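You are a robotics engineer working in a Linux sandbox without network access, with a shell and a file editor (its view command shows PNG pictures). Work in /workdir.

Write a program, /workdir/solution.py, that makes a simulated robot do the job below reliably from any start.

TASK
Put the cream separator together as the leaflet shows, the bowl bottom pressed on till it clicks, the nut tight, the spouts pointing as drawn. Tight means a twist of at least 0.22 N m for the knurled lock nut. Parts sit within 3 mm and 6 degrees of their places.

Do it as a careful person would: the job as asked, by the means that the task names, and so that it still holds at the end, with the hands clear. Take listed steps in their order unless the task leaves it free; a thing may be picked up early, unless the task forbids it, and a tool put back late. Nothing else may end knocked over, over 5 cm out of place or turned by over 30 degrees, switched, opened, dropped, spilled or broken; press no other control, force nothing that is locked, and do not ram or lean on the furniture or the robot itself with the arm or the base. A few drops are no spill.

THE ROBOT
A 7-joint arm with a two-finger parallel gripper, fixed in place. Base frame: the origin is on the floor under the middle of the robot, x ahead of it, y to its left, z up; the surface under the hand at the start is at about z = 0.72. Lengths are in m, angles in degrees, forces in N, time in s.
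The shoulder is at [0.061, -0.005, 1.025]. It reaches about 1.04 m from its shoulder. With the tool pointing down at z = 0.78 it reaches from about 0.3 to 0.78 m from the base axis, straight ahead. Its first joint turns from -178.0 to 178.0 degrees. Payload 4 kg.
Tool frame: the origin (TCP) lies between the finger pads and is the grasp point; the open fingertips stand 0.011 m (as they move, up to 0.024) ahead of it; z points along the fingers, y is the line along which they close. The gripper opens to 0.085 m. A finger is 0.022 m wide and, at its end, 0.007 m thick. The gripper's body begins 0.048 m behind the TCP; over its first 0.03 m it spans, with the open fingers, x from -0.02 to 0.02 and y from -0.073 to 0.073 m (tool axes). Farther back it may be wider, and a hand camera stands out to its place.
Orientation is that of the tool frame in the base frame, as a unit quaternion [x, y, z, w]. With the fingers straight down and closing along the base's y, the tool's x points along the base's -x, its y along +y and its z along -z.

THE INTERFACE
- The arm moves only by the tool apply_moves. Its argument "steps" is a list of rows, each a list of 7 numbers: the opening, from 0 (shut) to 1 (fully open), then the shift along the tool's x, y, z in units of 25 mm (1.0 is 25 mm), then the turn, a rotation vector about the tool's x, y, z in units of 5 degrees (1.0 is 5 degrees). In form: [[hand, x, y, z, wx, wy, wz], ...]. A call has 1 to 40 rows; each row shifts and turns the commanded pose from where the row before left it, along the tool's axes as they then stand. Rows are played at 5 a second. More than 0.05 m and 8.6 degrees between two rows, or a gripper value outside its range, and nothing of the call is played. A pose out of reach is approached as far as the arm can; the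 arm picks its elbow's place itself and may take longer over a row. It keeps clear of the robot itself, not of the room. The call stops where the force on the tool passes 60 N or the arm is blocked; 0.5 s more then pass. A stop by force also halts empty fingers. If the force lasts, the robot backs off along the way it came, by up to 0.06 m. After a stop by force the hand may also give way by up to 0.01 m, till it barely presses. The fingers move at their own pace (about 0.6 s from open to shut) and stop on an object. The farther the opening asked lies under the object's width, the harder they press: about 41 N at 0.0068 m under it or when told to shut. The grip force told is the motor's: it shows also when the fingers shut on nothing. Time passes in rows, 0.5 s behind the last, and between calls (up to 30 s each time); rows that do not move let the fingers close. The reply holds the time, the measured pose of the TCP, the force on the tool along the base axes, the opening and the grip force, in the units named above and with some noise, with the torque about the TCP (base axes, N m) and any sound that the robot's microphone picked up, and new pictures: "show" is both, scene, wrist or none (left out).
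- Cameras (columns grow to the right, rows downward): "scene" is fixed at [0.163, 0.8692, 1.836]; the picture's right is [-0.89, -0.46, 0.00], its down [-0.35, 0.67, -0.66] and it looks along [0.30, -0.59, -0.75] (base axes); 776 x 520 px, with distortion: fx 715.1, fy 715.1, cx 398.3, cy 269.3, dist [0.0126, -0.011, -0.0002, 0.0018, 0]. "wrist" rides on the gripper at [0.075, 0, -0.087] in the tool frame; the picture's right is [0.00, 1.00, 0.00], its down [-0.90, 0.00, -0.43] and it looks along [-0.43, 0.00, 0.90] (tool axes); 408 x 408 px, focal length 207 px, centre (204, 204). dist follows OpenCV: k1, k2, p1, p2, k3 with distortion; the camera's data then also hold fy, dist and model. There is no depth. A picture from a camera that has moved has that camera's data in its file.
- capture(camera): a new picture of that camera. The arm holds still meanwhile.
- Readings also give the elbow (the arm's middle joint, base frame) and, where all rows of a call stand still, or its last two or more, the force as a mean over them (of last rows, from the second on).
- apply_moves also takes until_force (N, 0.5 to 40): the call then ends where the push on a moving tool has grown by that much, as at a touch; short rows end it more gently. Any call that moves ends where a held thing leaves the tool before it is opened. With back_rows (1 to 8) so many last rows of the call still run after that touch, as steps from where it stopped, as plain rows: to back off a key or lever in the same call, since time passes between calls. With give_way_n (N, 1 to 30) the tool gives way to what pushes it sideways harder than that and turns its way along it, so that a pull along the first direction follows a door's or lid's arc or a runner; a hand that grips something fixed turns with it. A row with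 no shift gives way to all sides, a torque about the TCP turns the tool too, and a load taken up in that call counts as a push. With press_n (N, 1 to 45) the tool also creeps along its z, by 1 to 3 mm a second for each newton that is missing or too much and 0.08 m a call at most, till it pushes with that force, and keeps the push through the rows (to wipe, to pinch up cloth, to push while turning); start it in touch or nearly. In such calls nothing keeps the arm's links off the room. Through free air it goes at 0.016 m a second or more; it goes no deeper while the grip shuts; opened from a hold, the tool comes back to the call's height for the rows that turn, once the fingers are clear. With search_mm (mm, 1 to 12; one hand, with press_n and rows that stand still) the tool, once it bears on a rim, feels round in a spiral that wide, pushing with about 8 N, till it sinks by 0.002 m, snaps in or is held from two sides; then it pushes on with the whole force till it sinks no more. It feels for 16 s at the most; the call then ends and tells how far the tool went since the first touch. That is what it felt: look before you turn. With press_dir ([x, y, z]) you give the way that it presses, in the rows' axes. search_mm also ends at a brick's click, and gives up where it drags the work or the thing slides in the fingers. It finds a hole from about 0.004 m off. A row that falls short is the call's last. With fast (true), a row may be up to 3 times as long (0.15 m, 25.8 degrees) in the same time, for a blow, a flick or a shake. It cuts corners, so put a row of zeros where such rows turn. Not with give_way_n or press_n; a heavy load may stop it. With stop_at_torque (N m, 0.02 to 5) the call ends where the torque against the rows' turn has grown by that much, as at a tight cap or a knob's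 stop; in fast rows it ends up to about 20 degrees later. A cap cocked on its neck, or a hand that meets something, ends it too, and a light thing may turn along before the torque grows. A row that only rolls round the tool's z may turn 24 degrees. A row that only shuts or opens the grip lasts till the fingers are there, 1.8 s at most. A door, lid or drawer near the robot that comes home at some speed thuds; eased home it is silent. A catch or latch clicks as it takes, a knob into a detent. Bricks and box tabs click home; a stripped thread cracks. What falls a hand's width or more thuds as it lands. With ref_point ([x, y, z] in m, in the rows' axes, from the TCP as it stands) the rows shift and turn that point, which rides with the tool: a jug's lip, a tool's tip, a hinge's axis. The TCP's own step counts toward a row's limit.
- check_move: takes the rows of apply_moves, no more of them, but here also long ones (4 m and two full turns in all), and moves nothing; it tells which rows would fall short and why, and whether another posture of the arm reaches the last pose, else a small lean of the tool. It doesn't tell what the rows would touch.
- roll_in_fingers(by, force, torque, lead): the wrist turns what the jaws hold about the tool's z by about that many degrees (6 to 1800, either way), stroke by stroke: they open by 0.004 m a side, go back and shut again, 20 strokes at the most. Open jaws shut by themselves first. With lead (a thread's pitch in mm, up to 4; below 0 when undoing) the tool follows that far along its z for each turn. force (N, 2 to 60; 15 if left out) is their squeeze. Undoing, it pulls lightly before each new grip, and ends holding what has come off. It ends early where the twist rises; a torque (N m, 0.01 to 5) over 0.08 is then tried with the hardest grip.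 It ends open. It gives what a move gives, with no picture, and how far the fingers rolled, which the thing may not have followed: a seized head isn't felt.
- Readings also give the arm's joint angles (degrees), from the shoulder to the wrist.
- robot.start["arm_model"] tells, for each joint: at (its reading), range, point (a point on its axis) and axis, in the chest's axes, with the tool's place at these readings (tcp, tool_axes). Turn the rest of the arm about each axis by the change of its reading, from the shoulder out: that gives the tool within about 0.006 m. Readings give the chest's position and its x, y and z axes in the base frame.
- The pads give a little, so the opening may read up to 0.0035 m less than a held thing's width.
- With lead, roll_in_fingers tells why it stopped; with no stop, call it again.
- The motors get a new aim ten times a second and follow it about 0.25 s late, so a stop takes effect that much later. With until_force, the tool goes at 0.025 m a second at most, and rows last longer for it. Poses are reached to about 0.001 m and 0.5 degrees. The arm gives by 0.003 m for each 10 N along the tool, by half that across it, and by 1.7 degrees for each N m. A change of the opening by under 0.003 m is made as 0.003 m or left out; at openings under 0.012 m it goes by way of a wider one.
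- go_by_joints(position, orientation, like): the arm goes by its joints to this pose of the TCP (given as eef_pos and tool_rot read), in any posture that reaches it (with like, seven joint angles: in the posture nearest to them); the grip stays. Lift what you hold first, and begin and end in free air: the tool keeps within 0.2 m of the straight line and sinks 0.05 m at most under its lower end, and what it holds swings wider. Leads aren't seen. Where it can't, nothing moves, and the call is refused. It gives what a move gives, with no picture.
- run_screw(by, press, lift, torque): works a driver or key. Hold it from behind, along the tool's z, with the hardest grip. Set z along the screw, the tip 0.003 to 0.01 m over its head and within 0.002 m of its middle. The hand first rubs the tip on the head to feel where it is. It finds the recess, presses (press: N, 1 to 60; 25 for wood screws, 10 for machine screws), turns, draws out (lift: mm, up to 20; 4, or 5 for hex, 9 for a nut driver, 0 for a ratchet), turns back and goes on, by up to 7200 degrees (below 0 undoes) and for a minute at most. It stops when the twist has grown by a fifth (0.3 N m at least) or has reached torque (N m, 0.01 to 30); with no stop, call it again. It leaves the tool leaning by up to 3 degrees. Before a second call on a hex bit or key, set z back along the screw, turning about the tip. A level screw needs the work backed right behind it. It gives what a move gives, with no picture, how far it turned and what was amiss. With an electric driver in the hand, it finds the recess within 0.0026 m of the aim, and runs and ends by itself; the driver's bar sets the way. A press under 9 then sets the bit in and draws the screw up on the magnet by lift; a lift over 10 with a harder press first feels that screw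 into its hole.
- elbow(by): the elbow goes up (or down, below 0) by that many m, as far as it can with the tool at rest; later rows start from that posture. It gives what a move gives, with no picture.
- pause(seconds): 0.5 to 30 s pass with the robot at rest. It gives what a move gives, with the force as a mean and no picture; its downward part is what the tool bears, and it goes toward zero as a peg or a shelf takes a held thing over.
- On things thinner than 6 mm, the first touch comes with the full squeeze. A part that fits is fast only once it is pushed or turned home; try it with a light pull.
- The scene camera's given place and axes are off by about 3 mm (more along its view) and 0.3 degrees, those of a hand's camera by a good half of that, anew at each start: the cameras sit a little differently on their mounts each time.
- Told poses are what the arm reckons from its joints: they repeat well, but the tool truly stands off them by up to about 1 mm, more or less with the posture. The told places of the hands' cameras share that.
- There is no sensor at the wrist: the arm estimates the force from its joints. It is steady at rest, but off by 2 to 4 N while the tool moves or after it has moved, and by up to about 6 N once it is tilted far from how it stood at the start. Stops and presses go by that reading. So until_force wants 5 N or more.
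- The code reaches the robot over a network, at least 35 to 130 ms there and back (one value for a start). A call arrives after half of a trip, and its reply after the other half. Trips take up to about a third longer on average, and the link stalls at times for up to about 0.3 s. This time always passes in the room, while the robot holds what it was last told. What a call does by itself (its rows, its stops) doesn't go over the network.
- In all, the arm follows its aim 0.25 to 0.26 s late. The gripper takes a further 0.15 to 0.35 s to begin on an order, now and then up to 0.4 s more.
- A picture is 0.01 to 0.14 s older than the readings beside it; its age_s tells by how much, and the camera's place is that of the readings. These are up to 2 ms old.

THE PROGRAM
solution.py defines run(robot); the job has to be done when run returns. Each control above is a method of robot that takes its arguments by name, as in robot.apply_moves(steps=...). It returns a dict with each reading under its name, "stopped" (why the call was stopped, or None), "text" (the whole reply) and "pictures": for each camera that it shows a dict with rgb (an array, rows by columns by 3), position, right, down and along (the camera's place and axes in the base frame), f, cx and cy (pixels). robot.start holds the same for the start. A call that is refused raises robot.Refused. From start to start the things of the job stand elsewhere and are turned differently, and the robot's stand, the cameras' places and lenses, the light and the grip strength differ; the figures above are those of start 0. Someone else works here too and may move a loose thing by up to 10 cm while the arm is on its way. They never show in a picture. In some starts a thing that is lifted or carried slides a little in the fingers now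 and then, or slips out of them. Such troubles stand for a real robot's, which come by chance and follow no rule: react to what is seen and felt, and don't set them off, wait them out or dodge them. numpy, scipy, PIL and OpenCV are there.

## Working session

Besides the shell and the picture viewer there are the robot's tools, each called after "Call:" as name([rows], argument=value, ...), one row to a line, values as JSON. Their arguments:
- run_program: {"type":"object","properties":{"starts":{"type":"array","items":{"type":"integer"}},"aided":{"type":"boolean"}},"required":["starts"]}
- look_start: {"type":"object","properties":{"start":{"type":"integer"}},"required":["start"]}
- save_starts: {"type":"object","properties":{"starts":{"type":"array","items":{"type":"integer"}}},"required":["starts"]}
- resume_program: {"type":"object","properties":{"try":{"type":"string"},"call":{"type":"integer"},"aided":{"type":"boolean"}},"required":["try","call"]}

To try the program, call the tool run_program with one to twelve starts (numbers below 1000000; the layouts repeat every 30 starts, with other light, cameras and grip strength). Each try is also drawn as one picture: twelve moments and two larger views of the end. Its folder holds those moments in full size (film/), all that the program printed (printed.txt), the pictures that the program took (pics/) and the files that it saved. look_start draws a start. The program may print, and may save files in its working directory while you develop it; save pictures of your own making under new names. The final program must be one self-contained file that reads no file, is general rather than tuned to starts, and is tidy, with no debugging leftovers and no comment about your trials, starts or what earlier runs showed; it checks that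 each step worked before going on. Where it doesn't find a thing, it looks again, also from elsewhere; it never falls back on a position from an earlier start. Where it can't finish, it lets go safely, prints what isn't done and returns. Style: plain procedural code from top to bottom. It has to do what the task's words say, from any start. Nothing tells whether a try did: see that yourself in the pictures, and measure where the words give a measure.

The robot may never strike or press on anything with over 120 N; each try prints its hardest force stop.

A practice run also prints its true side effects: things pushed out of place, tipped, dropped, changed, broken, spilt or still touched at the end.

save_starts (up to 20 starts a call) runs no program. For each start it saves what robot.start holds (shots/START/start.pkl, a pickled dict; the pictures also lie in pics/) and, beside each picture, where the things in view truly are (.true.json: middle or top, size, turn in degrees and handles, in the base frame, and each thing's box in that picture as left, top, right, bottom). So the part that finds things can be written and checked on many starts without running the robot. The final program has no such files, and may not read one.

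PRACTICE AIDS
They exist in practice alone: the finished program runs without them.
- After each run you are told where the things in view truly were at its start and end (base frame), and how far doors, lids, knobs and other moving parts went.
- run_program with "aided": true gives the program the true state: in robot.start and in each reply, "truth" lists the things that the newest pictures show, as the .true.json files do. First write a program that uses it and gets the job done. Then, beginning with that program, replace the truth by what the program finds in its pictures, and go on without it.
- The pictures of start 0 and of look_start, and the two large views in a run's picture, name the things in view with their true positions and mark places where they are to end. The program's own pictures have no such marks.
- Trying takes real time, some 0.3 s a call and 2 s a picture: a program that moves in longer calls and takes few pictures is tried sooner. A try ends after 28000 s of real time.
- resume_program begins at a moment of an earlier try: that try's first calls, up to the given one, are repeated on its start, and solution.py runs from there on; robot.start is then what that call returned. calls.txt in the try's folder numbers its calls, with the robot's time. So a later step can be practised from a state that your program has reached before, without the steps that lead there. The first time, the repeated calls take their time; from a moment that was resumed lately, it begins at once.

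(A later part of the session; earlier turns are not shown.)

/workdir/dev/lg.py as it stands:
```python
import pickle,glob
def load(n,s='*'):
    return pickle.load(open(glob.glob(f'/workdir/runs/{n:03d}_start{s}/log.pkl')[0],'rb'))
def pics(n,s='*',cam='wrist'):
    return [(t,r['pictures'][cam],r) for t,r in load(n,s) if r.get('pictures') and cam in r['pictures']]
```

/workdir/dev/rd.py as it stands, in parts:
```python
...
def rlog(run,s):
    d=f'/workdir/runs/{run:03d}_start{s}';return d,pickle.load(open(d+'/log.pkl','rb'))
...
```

```bash
cd /workdir/dev; cat src/i_steps.py
```

```text
def rise(by, pace=0.03):
    return move(shifted(STATE["aim"], UP * by), pace)


def still(rows):
    return [[STATE["opening"], 0, 0, 0, 0, 0, 0]] * rows


def gripping():
    """Whether something keeps the jaws from shutting as far as they are told to."""
    return STATE["reading"]["width"] > STATE["opening"] * SPAN + 0.0018


def let_go():
    grip = GRIPS[STATE["held"]["name"]]
    set_opening((grip["width"] + grip["play"]) * MM)
    STATE["held"] = None


def hand_for(frame):
    return frame @ inverse(STATE["grip"])


def at_height(frame, height):
    return shifted(frame, UP * (height - frame[2, 3]))


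def take(thing):
    """Looks closely at the part, grips it and lifts it; tells what went wrong, or None."""
    name = thing["name"]
    grip = GRIPS[name]
    set_opening((grip["width"] + grip["play"]) * MM)
    near = max(PARTS[name]["height"] - grip["tips"][0] * MM, 0) + 0.012
    views = []
    for height, shift, tilt in ((near + 0.06, 2.5, 5), (near, 1, 3)):
        held = plan_grip(thing, STATE["survey"] + views)
        if held is None:
            return "there is no way to grip it"
        target = in_reach(thing["frame"] @ pose(UP * height) @ held)
        turn = np.degrees(np.linalg.norm(rotvec(tool()[:3, :3].T @ target[:3, :3])))
        trouble = move(target) if views and turn < 25 and apart(tool(), target) < 0.03 else travel(target)
        if trouble:
            return trouble
        views.append(look())
        if not refit_lying(thing, views[-1:], shift, tilt) or not refit_lying(thing, views, 1, 2):
            return "it is not where it was"
    target = thing["frame"] @ held
    thing["failed"].append(target)
    above = thing["frame"] @ pose(UP * (near - 0.007)) @ held
    move(above)
    if move(target, 0.005, until_force=7) and (tool() - target)[2, 3] > 0.0035:
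        move(above)
        return "the fingers met something"
    set_opening((grip["width"] - grip["squeeze"]) * MM)
    STATE["held"], STATE["grip"] = thing, inverse(tool()) @ thing["frame"]
    if not gripping():
        let_go()
        move(above)
        return "the fingers missed it"
    trouble = move(thing["frame"] @ pose(UP * 0.03) @ inverse(STATE["grip"]), 0.008) or rise(0.04)
    return trouble or (None if gripping() and refit_held(look()) else "it is not in the hand")


def carry_over_seat(thing):
    """Brings the held part beside its seat and measures both; tells what went wrong, or None."""
    name = thing["name"]
    for _ in range(3):
        seating = plan_seating(thing, inverse(STATE["grip"]))
        if seating is None:
            return "its seat is out of reach"
        STATE["turn"] = pose(axes=rot_z(seating[1]))
        seat = seat_of(thing) @ STATE["turn"]
        aside = (seat - hand_for(seat) @ STATE["eye"])[:3, 3] * [1, 1, 0]
        hover = shifted(at_height(seat, tower_top() + 0.035), aside / np.linalg.norm(aside) * PARTS[name]["radius"])
        trouble = travel(in_reach(hand_for(hover)))
        if trouble:
            return trouble
        view = look()
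        if not gripping() or not refit_held(view):
            return "it is not in the hand"
        if refit_support(thing_named(SEATS[name]["on"]), view):
            return None
        if not find_tower():
            break
    return "the separator was not found"


def lower(thing):
    """Lowers the held part into its seat by feel; tells what went wrong, or None."""
    name = thing["name"]
    seat = seat_of(thing) @ STATE["turn"]
    mouth = TABLE + SEATS[name]["mouth"] * MM
    corners = np.array([(x, 0, fingertip(GRIPS[name]["width"] * MM)) for x in (-0.011, 0.011)])
    trouble = move(hand_for(at_height(seat, tower_top() + 0.016)))
    if trouble or not gripping() or not refit_held(look()):
        return trouble or "it is not in the hand"
    lowest = TABLE + SEATS[name]["floor"] * MM - apply(inverse(STATE["grip"]), corners)[:, 2].min()
    end = max(lowest, seat[2, 3] - 0.006)
    stages = [(height, 0.005) for height in (tower_top() + 0.008, mouth + 0.003) if height > end] + [(end, 0.002)]
    for height, pace in stages:
        if move(hand_for(at_height(seat, height)), pace, until_force=7):
            break
    for _ in range(2):
        if not gripping():
            return "it is not in the hand"
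        if (tool() @ STATE["grip"])[2, 3] < max(lowest, seat[2, 3]) + 0.003:
            return None
        feel("apply_moves", steps=still(10), press_n=10, search_mm=3, press_dir=list(tool()[:3, :3].T @ -UP))
        move(at_height(STATE["aim"], hand_for(at_height(seat, end))[2, 3]), 0.002, until_force=7)
    return "it did not go into its seat"


def press_home():
    """Presses the held bowl bottom on till it clicks."""
    for _ in range(3):
        reading = feel("apply_moves", steps=still(12), press_n=45, press_dir=list(tool()[:3, :3].T @ -UP))
        if reading.get("heard"):
            return None
    return "it did not click"


def tighten(nut):
    """Screws down the nut that sits on its thread; tells what went wrong, or None."""
    grip = GRIPS[nut["name"]]
    place = seat_of(nut)[:3, 3] + UP * (0.004 + fingertip(grip["width"] * MM))
    move(hand_over(place, turn=heading(tool() @ DOWN) - bearing(pose(place))), 0.005, until_force=7)
    for _ in range(6):
        reading = feel("roll_in_fingers", by=1800, force=15, torque=NUT_TWIST, lead=NUT_PITCH)
        if reading["stopped"] and "torque" in reading["stopped"]:
            return None
        height = max(tool()[2, 3], place[2] - (NUT_TRAVEL + 2) * MM)
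        move(pose([*place[:2], height], rot_z(heading(tool() @ DOWN))) @ DOWN, 0.005)
    return "it did not get tight"


def put(thing):
    """Seats the held part, lets go and checks how it sits; tells what went wrong, or None."""
    name = thing["name"]
    trouble = carry_over_seat(thing) or lower(thing) or (press_home() if name == "bowl bottom" else None)
    if trouble:
        return trouble
    let_go()
    seat = seat_of(thing) @ STATE["turn"]
    if name == "lock nut":
        trouble = tighten(thing)
        seat = shifted(seat, -UP * NUT_TRAVEL * MM)
    top = max(tower_top(), seat[2, 3] + PARTS[name]["height"])
    rise(0.03, 0.01)
    rise(max(top + 0.04 - tool()[2, 3], 0.005))
    thing["frame"] = seat
    frame, score, seated = compare(name, seat, [look()], (1, 1, 0.5), (3, 5, 6), cover_for(thing))
    thing["frame"] = frame
    seated = seated or (lean(frame) < 2.5 and np.linalg.norm((frame - seat)[:3, 3] * [1, 1, 0.6]) < 0.0025)
    thing["done"] = not trouble and score > SEEN and seated
    if thing["done"]:
        thing["frame"] = pose([*frame[:2, 3], seat[2, 3]], rot_z(heading(frame)))
    return None if thing["done"] else trouble or "it does not sit right"


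def mount(thing):
    """Takes the part and seats it, starting over after a mishap; tells why it could not, or None."""
    trouble = None if thing["frame"] is not None else "it was not found"
    for _ in range(6):
        if trouble and STATE["held"] is None and not find_again(thing):
            return "it was not found"
        trouble = (take(thing) if STATE["held"] is None else None) or put(thing)
        if trouble is None:
            return None
        print(f"{thing['name']}: {trouble}")
        if STATE["held"] and not (gripping() and refit_held(look())):
            thing["frame"] = tool() @ STATE["grip"]
            let_go()
        rise(0.03, 0.01)
    return trouble


def run(robot):
    prepare_parts()
    STATE.update(robot=robot, reading=robot.start, mount=np.eye(4), leaflet=None, held=None, opening=1.0, racks=[],
                 things=[dict(name=name, frame=None, done=name == "base", failed=[]) for name in ["base"] + ORDER])
    STATE["aim"] = tool()
    trouble = survey()
    for thing in STATE["things"][1:]:
        trouble = trouble or mount(thing)
    if trouble:
        print("Not done:", trouble, [thing["name"] for thing in STATE["things"] if not thing["done"]])
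    else:
        travel(in_reach(shifted(tool(), rot_z(bearing(tool())) @ [-0.15, 0, 0.04])))
```

View /workdir/start0/pics/000_scene.png

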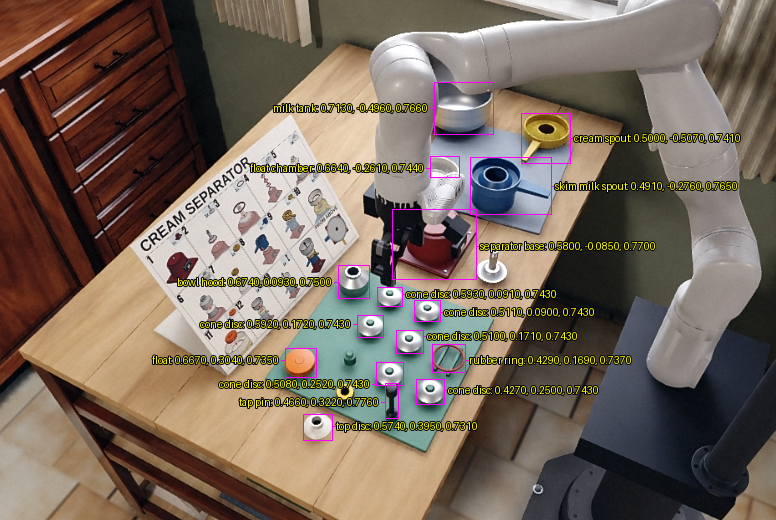

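```bash
cd /workdir/dev; cat off.py t15.py t14.py sm.py sh.py rd.py r.sh res.py x1.py pv.py; ls /workdir /workdir/*/ | head -80; df -h /workdir
```

```text
"""offline helper: restore(run,start,what,index) loads the logged STATE"""
from rd import *
class _R: pass
def restore(run,s,what='take',name=None,k=0):
    d,L=rlog(run,s);W,R=views_of(d,L)
    es=[e for e in L if e[0]=='enter' and e[1]==what and name in(None,e[2])];e=es[k]
    STATE.update(pickle.loads(e[4]));r=_R();r.start=R[min(R)];STATE.update(robot=r,reading=R[e[3]])
    first=[x[3] for x in L if x[0]=='enter' and x[1]=='mount']
    ns=[n for n in R if R[n].get('pictures') and n>0 and n<=(first[0] if first else 999)]
    STATE['survey']=[W[n] for n in ns]
    return d,L,W,R,e[3]
from off import *
import time
def truth_of(s):
    return [tpose(t) for t in json.load(open(f'/workdir/shots/{int(s)%30}/pics/000_scene.true.json'))['things'] if NM.get(t['name'],t['name']) in PARTS]
for a in sys.argv[1:]:
    run,s=a.split(':');d,L,W,R,n=restore(int(run),s,'mount');vs=STATE['survey'][:9];t=time.time()
    box=scan(vs,STATE['table']@pose([-0.36,-0.63,0]),(0.63,1.26,0.12));t1=time.time()
    _c=candidates;C={}
    def candidates(n,*a,**k): C[n]=_c(n,*a,**k);return C[n]
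    import vis;vis.candidates=candidates
    fs=find_parts(['base']+ORDER,box);vis.candidates=candidates=_c;T=truth_of(s);o=[]
    for nm,f in zip(['base']+ORDER,fs):
        if f is None: o.append(nm+' MISSING');continue
        c=lambda g:apply(g,UP*PARTS[nm]['height']/2);e=[np.linalg.norm(c(f)-c(g))*1000 for m,g in T if m==nm]
        m=[m for m,g in C[nm] if g is f][0];rival=max([m for m,g in C[nm] if all(h is None or apart(g,h)>0.01 for k,h in zip(['base']+ORDER,fs) if k==nm)]+[0])
        if not e or min(e)>5 or m<0.45 or m-rival<0.1: o.append(f"{nm} e{min(e+[999]):.0f} m{m:.2f}/{rival:.2f} l{lean(f):.0f}")
    print(a,f'{t1-t:.0f}+{time.time()-t1:.0f}s',o,flush=True)
from off import *
import time
ims=[]
def draw(v,f):
    im=np.uint8(255*v['rgb'][:,:,::-1]).copy();w,b,u=SHEET
    q=project(v,apply(f,np.array([[0,-w/2,0],[0,w/2,0],[b,w/2,u],[b,-w/2,u]])));cv2.polylines(im,[np.int32(np.clip(q,-3000,3000))],True,(0,255,0),2);return im[40:500,:560]
for s in (0,1,2,3,4,6,7,8):
    d,L,W,R,n=restore(18,s,'mount')
    sc=make_view(dict(R[0]['pictures']['scene'],rgb=np.array(Image.open(d+'/pics/000_scene.png').convert('RGB'))));t=time.time()
    fs=[find_leaflet(v,STATE['table']) for v in (STATE['survey'],[sc],STATE['survey']+[sc])]
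    print(s,*[fmt(inverse(STATE['table'])@f).replace(',0.0) l0.0',')') for f in fs],round(time.time()-t));ims.append(draw(sc,fs[2]))
mont(ims,'m1.png',4,0.5)
"""sm.py RUN START: one line per put"""
from rd import *
d,L=rlog(int(sys.argv[1]),sys.argv[2]);P={e[1]:e[4] for e in L if e[0]=='call'}
cur=[];last=[]
for e in L:
    cur.append(e)
    if e[0]=='say' and e[1].startswith(('put','take')):
        cs=[c for c in cur if c[0]=='call'];fs=[c for c in cur if c[0]=='fit']
        st=[f"{c[1]}:{(c[4]['stopped'] or '')[:14]} z{c[4]['eef_pos'][2]*1000:.1f} F{c[4]['ft_force'][2]:.0f}" for c in cs if c[4]['stopped']]
        hd=[f"{c[1]}:{c[4]['heard']}" for c in cs if c[4].get('heard')]
        nm=e[1].split(' ->')[0].split(' ',1)[1]
        ff=[f for f in fs if f[1]==nm]
        if e[1].startswith('take'):
            print(e[1][:40],f"w{cs[-1][4]['width']*1000:.1f}/{cs[-1][4]['gripper_force']:.0f}",'q',[round(f[7],2) for f in ff],st or '',hd or '')
        else:
            tr=[(np.round(np.array(t['foot_top_z'])*1000).astype(int).tolist(),np.round(foot(t)[1][:2,3]*1000).astype(int).tolist(),t['tilt']) for t in cs[-1][4].get('truth',[]) if t['name']==nm and t['centre'][2]>0.8]
            print('  ',e[1][:30],cs[-1][1],[f"{fmt(f[6])[:-6]} q{f[7]:.2f}" for f in ff[-2:]],st,hd or '','T',tr[-2:]);last.append(cs[-1][1])
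        cur=[]
print(*last)
"""sh.py run:start:call[:k] ...: overlay of the k-th (default first and last) fits made on that picture"""
from rd import *
ims=[]
for a in sys.argv[1:]:
    run,s,n=a.split(':')[:3];d,L=rlog(int(run),s);W,R=views_of(d,L);n=int(n)
    fs=[e for e in L if e[0]=='fit' and e[3] and e[3][-1]==n];STATE['mount']=fs[0][8]
    e=fs[0];ims.append(show(e[1],e[6],W[n],330,zoom=1.7,label=f'{a} {e[7]:.2f} {fs[-1][7]:.2f}',extra=[(fs[-1][1],fs[-1][6])]))
mont(ims,'m1.png',4)
"""rd.py RUN START [from-call [to-call]]: readable log"""
import sys,json,os
from vis import *
from PIL import Image
def rlog(run,s):
    d=f'/workdir/runs/{run:03d}_start{s}';return d,pickle.load(open(d+'/log.pkl','rb'))
def tl(r): return pose(r['eef_pos'],Rotation.from_quat(r['tool_rot']).as_matrix())
def views_of(d,L):
    fs=sorted(glob.glob(d+'/pics/*_wrist.png'));cs=[e for e in L if e[0]=='call' and e[4].get('pictures') and 'wrist' in e[4]['pictures']]
    class Lazy(dict):
        def __missing__(s,n):
            i=[e[1] for e in cs].index(n);r=cs[i][4];s[n]=make_view(dict(r['pictures']['wrist'],rgb=np.array(Image.open(fs[i]).convert('RGB'))),tl(r),r['width']);s[n]['n']=n;return s[n]
    return Lazy(),{e[1]:e[4] for e in cs}
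def foot(t):
    n,f=tpose(t);return n,f
if __name__=='__main__':
    d,L=rlog(int(sys.argv[1]),sys.argv[2]);a=int(sys.argv[3]) if len(sys.argv)>3 else 0;b=int(sys.argv[4]) if len(sys.argv)>4 else 9999
    n=0;P={e[1]:e[4] for e in L if e[0]=='call'}
    for e in L:
        if e[0]=='call': n=e[1]
        if not a<=n<=b: continue
        if e[0]=='call':
            r=e[4];k={x:y for x,y in e[3].items() if x not in('steps','position','orientation','like')}
            if 'show' in k: continue
            print(f"{n} {e[2][:5]} t{r['t']:.0f} {fmt(tl(r)@DOWN)} F{np.round(r['ft_force']).astype(int).tolist()} w{r['width']*1000:.1f}/{r['gripper_force']:.0f}",k or '',r['stopped'] or '',*[f'{x}={y}' for x,y in r.items() if not x.startswith(('joints allow','stopped in')) and x not in('stopped','text','t','eef_pos','tool_rot','ft_force','ft_torque','width','gripper_force','joint angles','elbow','chest position','chest axes','pictures','truth','arm_model')])
        elif e[0]=='say': print('  #',e[1][:400])
        elif e[0]=='fit':
            tr=[(np.linalg.norm(f[:3,3]-e[6][:3,3]),f,t) for t in P[e[3][-1]].get('truth',[]) for m,f in [foot(t)] if m==e[1]] if e[3] and e[3][-1] in P else []
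            s=''
            if tr: dd,f,t=min(tr,key=lambda x:x[0]);c=lambda g:apply(g,UP*PARTS[e[1]]['height']/2);s=f"err{np.round((c(e[6])-c(f))*1000,1).tolist()} z{f[2,3]*1000:.1f} tilt{t['tilt']}"
            print(f"    fit {e[1]} v{e[3]} q{e[7]:.2f} {fmt(e[6])} d{np.round((e[6]-e[2])[:3,3]*1000,1).tolist()}",s)
#!/bin/sh
python3 rd.py "$@" | sed -e 's/mean force=\[[^]]*\]//' -e 's/stopped in row \([0-9]*\): the force.*/STOP\1/' -e "s/{'until_force': \([0-9]*\)}/uf\1/" | grep -v go_by
"""res.py RUN START CALL experiment.py : builds solution.py that resumes with the STATE last logged at or before CALL"""
import sys,base64,subprocess,pickle
run,s,n,ex=int(sys.argv[1]),sys.argv[2],int(sys.argv[3]),sys.argv[4]
d=f'/workdir/runs/{run:03d}_start{s}';L=pickle.load(open(d+'/log.pkl','rb'))
e=[e for e in L if e[0]=='enter' and e[3]<=n][-1];print('state from',e[1:4])
am=[e for e in L if e[0]=='call'][0][4].get('arm_model')
open('_res.py','w').write(f'''
import base64
def resume(robot):
    prepare_parts();STATE.update(_pk.loads(base64.b64decode({base64.b64encode(e[4])!r})))
    robot.start.setdefault('arm_model',{am!r})
    STATE.update(robot=robot,reading=robot.start,survey=[]);_N[0]={n}
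    if {e[3]!=n}: STATE['aim']=tool();STATE['opening']={[x for x in L if x[0]=='call' and x[1]<=n and 'steps' in x[3]][-1][3]['steps'][-1][0]}
    _L[-1]=('call',{n},'start',{{}},_slim(robot.start))
'''+open(ex).read())
subprocess.run(['./build.sh','hook.py','_res.py'])
def _run(robot):
    prepare_parts();STATE.update(robot=robot,reading=robot.start,opening=0.55);STATE['aim']=tool();_N[0]=305
    set_opening(0.045);set_opening(0)
    def tz():
        r=call('pause',seconds=0.5);return round(r['ft_torque'][2],2),round(heading(tool()@DOWN),1),r.get('heard'),[t['yaw'] for t in r.get('truth',[]) if 'nut' in t['name'] or 'bottom' in t['name']]
    print(tz())
    for i in range(26):
        d=0.7 if i<10 else 3 if i<18 else 8
        r=call('apply_moves',steps=[[0,0,0,0,0,0,d/5]]+[[0]*7]*2,**({'show':'wrist'} if i in(0,9,17,25) else {}))
        print(d,np.round(r['ft_torque'],2),round(heading(tool()@DOWN),1),round(r['gripper_force']),r.get('heard'),r['stopped'],[(t['name'][:4],t['yaw']) for t in r.get('truth',[]) if t['name'].endswith(('nut','bottom','base'))])
        if abs(r['ft_torque'][2])>2.5: break
    set_opening(0.045);print(tz())
"""pv.py RUN START scale cols n1 n2 ... [crop=x0,y0,x1,y1]: montage of the wrist pictures of these calls"""
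from rd import *
a=[x for x in sys.argv[1:] if '=' not in x];o=dict(x.split('=') for x in sys.argv[1:] if '=' in x)
d,L=rlog(int(a[0]),a[1]);W,R=views_of(d,L)
ns=[int(x) for x in a[4:]] or [e[1] for e in L if e[0]=="call" and e[4].get("pictures") and e[2]!="start"]
ims=[np.uint8(255*W[n]['rgb'][:,:,::-1]**0.8) for n in ns]
mont(ims,'m1.png',int(a[3]),float(a[2]),[int(x) for x in o['crop'].split(',')] if 'crop' in o else None,ns)
/workdir:
dev
pics
runs
shots
solution.py
start0

/workdir/dev/:
_res.py
build.sh
bundle.pkl
bundle.py
cands.pkl
ex1.py
ex2.py
ex3.py
ex4.py
found.pkl
geo.py
gm.py
hook.py
hough.py
kin.py
leaf.py
lg.py
m1.png
m2.png
m3.png
mont.py
off.py
p1.py
prof.py
pv.py
r.sh
rd.py
res.py
sh.py
sm.py
src
src_v1
t1.py
t10.py
t11.py
t12.py
t13.py
t14.py
t15.py
t2.py
t3.py
t4.py
t5.py
t6.py
t7.py
t8.py
t9.py
vis.py
x1.py
xlib.py

/workdir/pics/:

/workdir/runs/:
002_start1
004_start0
005_start0
006_start0
007_start13
007_start26
007_start3
007_start5
008_start0
008_start1
008_start10
008_start12
008_start13
008_start14
008_start2
008_start3
Filesystem      Size  Used Avail Use% Mounted on
/dev/vda        252G  3.4G   78G   5% /
```

```bash
cd /workdir/dev; python3 - <<'P'
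import json,numpy as np
B=[]
for s in range(30):
    T=json.load(open(f'/workdir/shots/{s}/pics/000_scene.true.json'))['things']
    B+=[t['centre'][:2] for t in T if t['name']=='separator base']
print(len(B),np.min(B,0),np.max(B,0))
P
cat vis.py; python3 sm.py 18 1 | tail -8; python3 sm.py 18 0 | tail -14
```

```text
30 [ 0.43  -0.085] [0.68  0.315]
import glob,pickle,sys
STATE={};FAINT=0.01
for f in sorted(x[17:-3] for x in glob.glob('/workdir/dev/src/*.py')):
    try: exec(compile(open(f'/workdir/dev/src/{f}.py').read(),f,'exec'))
    except FileNotFoundError: pass
STATE['mount']=np.eye(4); prepare_parts()
from lg import *; from mont import mont
def V(r,cam='wrist'):
    if cam=='scene': return make_view(r['pictures'][cam])
    return make_view(r['pictures'][cam],pose(r['eef_pos'],Rotation.from_quat(r['tool_rot']).as_matrix()),r['width'])
NM={'separator base':'base'}
def tpose(t):
    n=NM.get(t['name'],t['name']);c=np.array(t['centre']);y=t['yaw']-90
    if 'spout' in n: c=c-0.0335*np.array([np.cos(np.radians(y)),np.sin(np.radians(y)),0])
    return n,pose(c-UP*PARTS[n]['height']/2,rot_z(y))
def truths(log):
    T={}
    for _,r in log:
        for t in r.get('truth',[]): T[(t['name'],tuple(t['centre']))]=t
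    return [tpose(t)+(t,) for t in T.values()]
def show(name,frame,view,size=300,cover=(),zoom=1.25,label=None,extra=()):
    part=PARTS[name];ctr=apply(frame,UP*part['height']/2);p=project(view,ctr[None])[0]
    d=apply(inverse(camera(view)),ctr)[2];h=max(part['radius'],part['height']/2)*view['focal'][0]/max(d,0.03)*zoom;s=size/(2*h)
    M=np.array([[s,0,size/2-s*p[0]],[0,s,size/2-s*p[1]]])
    im=cv2.warpAffine(np.uint8(255*view['rgb'][:,:,::-1]**0.8),M,(size,size),flags=cv2.INTER_CUBIC)
    for (n,f),col in zip([(name,frame),*extra],[(0,255,0),(255,0,255),(0,255,255)]):
        pts=visible_edges(n,f,view,cover)[0]
        if len(pts):
            for u in project(view,apply(f,pts))*s+M[:,2]: cv2.circle(im,(int(u[0]*16),int(u[1]*16)),14,col,-1,cv2.LINE_AA,4)
    if label: cv2.putText(im,label,(3,14),0,0.45,(0,255,255),1)
    return im
def fmt(f): return f"({f[0,3]*1000:.1f},{f[1,3]*1000:.1f},{f[2,3]*1000:.1f}) l{lean(f):.1f} h{heading(f):.1f}"
take bowl bottom -> None cpu 0.3 w15.5/50 q [0.53, 0.52, 0.53, 0.52, 0.56, 0.55, 0.54, 0.54, 0.68, 0.69, 0.7]  
   put bowl bottom -> None cpu 0. 43 ['(630.6,-36.1,808.1) l0.3  q0.72', '(630.6,-36.1,808.3) l0.4  q0.72'] ['37:stopped in row z854.6 F-0'] ['38:snap'] T []
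take rubber ring -> None cpu 0.3 w5.9/58 q [0.71, 0.7, 0.7, 0.7, 0.77, 0.74, 0.73, 0.72, 0.73, 0.77, 0.78]  
   put rubber ring -> it does not 67 ['(630.4,-33.9,818.7) l0.8  q0.63', '(630.8,-33.7,820.1) l2.0  q0.65'] []  T [([816, 821], [630, -33], 1)]
43 67
take cone disc -> None cpu 0.3 w49.6/40 q [0.69, 0.68, 0.69, 0.68, 0.83, 0.82, 0.75, 0.75, 0.79, 0.8, 0.8]  
   put cone disc -> None cpu 0.2 262 ['(580.6,-85.0,837.7) l1.3 q0.68', '(580.9,-85.0,838.3) l2.2 q0.69'] ['258:stopped in row z853.5 F2']  T [([830, 841], [580, -85], 0), ([834, 845], [580, -85], 0)]
take top disc -> None cpu 0.3 w21.7/34 q [0.75, 0.75, 0.75, 0.75, 0.76, 0.75, 0.75, 0.74, 0.65, 0.66, 0.66]  
   put top disc -> None cpu 0.2 286 ['(581.4,-85.4,842.0) l0.3  q0.62', '(581.6,-85.5,842.5) l0.2  q0.63'] ['282:stopped in row z877.0 F1']  T [([841, 862], [580, -85], 0)]
take bowl hood -> None cpu 0.3 w59.3/40 q [0.74, 0.74, 0.74, 0.74, 0.67, 0.67, 0.7, 0.7, 0.67, 0.67, 0.67]  
   put bowl hood -> None cpu 0.3 311 ['(580.8,-85.1,820.6) l0.9  q0.64', '(582.6,-86.0,822.3) l2.6  q0.62'] ['307:stopped in row z847.6 F2']  T [([820, 866], [580, -85], 0)]
take lock nut -> None cpu 0.3 w32.5/33 q [0.65, 0.58, 0.7, 0.58, 0.64, 0.49, 0.55, 0.53, 0.46, 0.52, 0.54]  
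   put lock nut -> it does not si 341 ['(578.8,-86.3,867.8) l2.3  q0.52', '(577.3,-87.9,871.4) l2.4  q0.63'] ['331:stopped in row z901.3 F2', '338:the twist at t z897.7 F2']  T []
take lock nut -> there is no way to grip w42.0/0 q []  
take lock nut -> there is no way to grip w42.4/0 q []  
take lock nut -> there is no way to grip w42.4/0 q []  
take lock nut -> there is no way to grip w41.6/0 q []  
take lock nut -> there is no way to grip w42.0/0 q []  
43 67 91 116 141 167 181 207 221 237 262 286 311 341
```

```bash
cd /workdir/dev; ./r.sh 18 1 54 67 | cut -c1-220; python3 - <<'P'
from rd import *
for s in (0,1,2,3,4,6,7,8):
    d,L=rlog(18,s);cs=[e for e in L if e[0]=='call' and e[4].get('truth')]
    b=[t for e in cs for t in e[4]['truth'] if t['name']=='separator base'][-1:]
    r=[(e[1],t) for e in cs for t in e[4]['truth'] if t['name']=='rubber ring' and 0.81<t['centre'][2]<0.825]
    if r: print(s,b[0]['centre'],[(n,np.round((np.array(t['centre'])-b[0]['centre'])[:2]*1000,1).tolist(),t['foot_top_z'],t['tilt']) for n,t in r[:1]+r[-1:]])
P
python3 pv.py 18 1 1.6 3 62 67 74 crop=60,60,348,348
```

```text
54 apply t107 (444.4,233.0,829.1) l0.2 h90.0 F[-1, 2, -1] w5.9/59  
    fit rubber ring v[55] q0.73 (471.9,233.5,806.0) l0.2 h-0.0 d[0.5, 0.7, 0.7] err[0.9, -0.5, -0.0] z806.0 tilt1
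    fit rubber ring v[55] q0.77 (472.1,233.4,805.4) l1.9 h-0.0 d[0.6, 0.6, 0.1] err[1.0, -0.6, -0.6] z806.0 tilt1
    fit rubber ring v[55] q0.78 (472.1,233.4,805.4) l2.1 h-0.2 d[0.6, 0.6, 0.1] err[1.0, -0.6, -0.6] z806.0 tilt1
  # take rubber ring -> None cpu 0.3
    fit rubber ring v[58] q0.67 (601.3,-44.6,915.3) l0.4 h-93.1 d[0.1, 0.5, 0.5] err[0.3, -0.6, 1.3] z914.0 tilt1
    fit rubber ring v[58] q0.72 (601.6,-44.4,915.6) l2.8 h-93.1 d[0.5, 0.7, 0.8] err[0.6, -0.4, 1.6] z914.0 tilt1
    fit rubber ring v[58] q0.75 (600.6,-45.3,913.4) l4.4 h-93.1 d[-0.5, -0.2, -1.4] err[-0.4, -1.2, -0.6] z914.0 tilt1
    fit bowl bottom v[58] q0.67 (630.2,-35.6,807.7) l0.0 h-18.1 d[-0.3, 0.5, 0.0] 
59 apply t115 (632.3,-9.5,921.6) l4.6 h-3.1 F[-1, 3, 0] w5.9/58  
    fit rubber ring v[60] q0.70 (629.7,-36.0,895.7) l0.2 h-93.1 d[-0.2, -0.7, 0.2] err[-0.3, -1.0, -0.3] z896.0 tilt3
    fit rubber ring v[60] q0.72 (629.9,-35.8,896.3) l1.7 h-93.1 d[0.0, -0.5, 0.8] err[-0.0, -0.9, 0.3] z896.0 tilt3
    fit rubber ring v[60] q0.72 (630.0,-35.8,896.5) l2.1 h-93.1 d[0.1, -0.5, 1.0] err[-0.0, -0.9, 0.5] z896.0 tilt3
61 apply t117 (632.8,-8.5,913.9) l4.4 h-3.1 F[-1, 1, 0] w5.9/58 uf7 
62 apply t119 (632.7,-8.6,870.2) l4.5 h-3.1 F[0, 2, -2] w5.9/58 uf7 
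63 apply t120 (633.0,-8.4,864.7) l4.5 h-3.1 F[0, 2, -1] w5.9/58 uf7 
64 apply t122 (633.1,-6.3,865.3) l4.4 h-3.0 F[0, 4, 0] w12.9/0   
65 apply t123 (632.5,-8.6,895.2) l4.4 h-3.1 F[-1, 1, -1] w12.9/0  
66 apply t124 (632.1,-8.6,919.4) l4.4 h-3.1 F[0, -1, -4] w12.9/0  
    fit rubber ring v[67] q0.58 (630.1,-34.0,817.9) l0.2 h-93.1 d[-0.1, 1.6, 1.4] err[0.1, -1.0, 0.9] z817.0 tilt1
    fit rubber ring v[67] q0.63 (630.4,-33.9,818.7) l0.8 h-93.1 d[0.1, 1.7, 2.2] err[0.4, -0.8, 1.7] z817.0 tilt1
    fit rubber ring v[67] q0.65 (630.8,-33.7,820.1) l2.0 h-93.1 d[0.6, 1.9, 3.6] err[0.8, -0.6, 3.1] z817.0 tilt1
  # put rubber ring -> it does not sit right cpu 0.2
0 [0.58, -0.085, 0.77] [(64, [0.0, 1.0], [0.816, 0.82], 0), (547, [0.0, 1.0], [0.816, 0.82], 0)]
1 [0.63, -0.035, 0.77] [(64, [1.0, 3.0], [0.816, 0.822], 1), (107, [0.0, 2.0], [0.816, 0.821], 1)]
2 [0.53, 0.015, 0.77] [(64, [0.0, 1.0], [0.816, 0.82], 0), (296, [1.0, 0.0], [0.816, 0.82], 0)]
3 [0.53, 0.065, 0.77] [(64, [0.0, 1.0], [0.816, 0.82], 0), (184, [0.0, 1.0], [0.816, 0.82], 0)]
4 [0.63, 0.115, 0.77] [(64, [0.0, 1.0], [0.816, 0.821], 0), (184, [0.0, 1.0], [0.816, 0.82], 0)]
6 [0.53, 0.015, 0.77] [(82, [0.0, 1.0], [0.816, 0.821], 0), (364, [0.0, 1.0], [0.816, 0.82], 0)]
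7 [0.58, 0.115, 0.77] [(64, [0.0, 2.0], [0.816, 0.821], 1), (186, [0.0, 1.0], [0.816, 0.821], 0)]Traceback (most recent call last):
  File "/workdir/dev/pv.py", line 6, in <module>
    ims=[np.uint8(255*W[n]['rgb'][:,:,::-1]**0.8) for n in ns]
                      ~^^^
  File "/workdir/dev/rd.py", line 12, in __missing__
    i=[e[1] for e in cs].index(n);r=cs[i][4];s[n]=make_view(dict(r['pictures']['wrist'],rgb=np.array(Image.open(fs[i]).convert('RGB'))),tl(r),r['width']);s[n]['n']=n;return s[n]
ValueError: 62 is not in list
```

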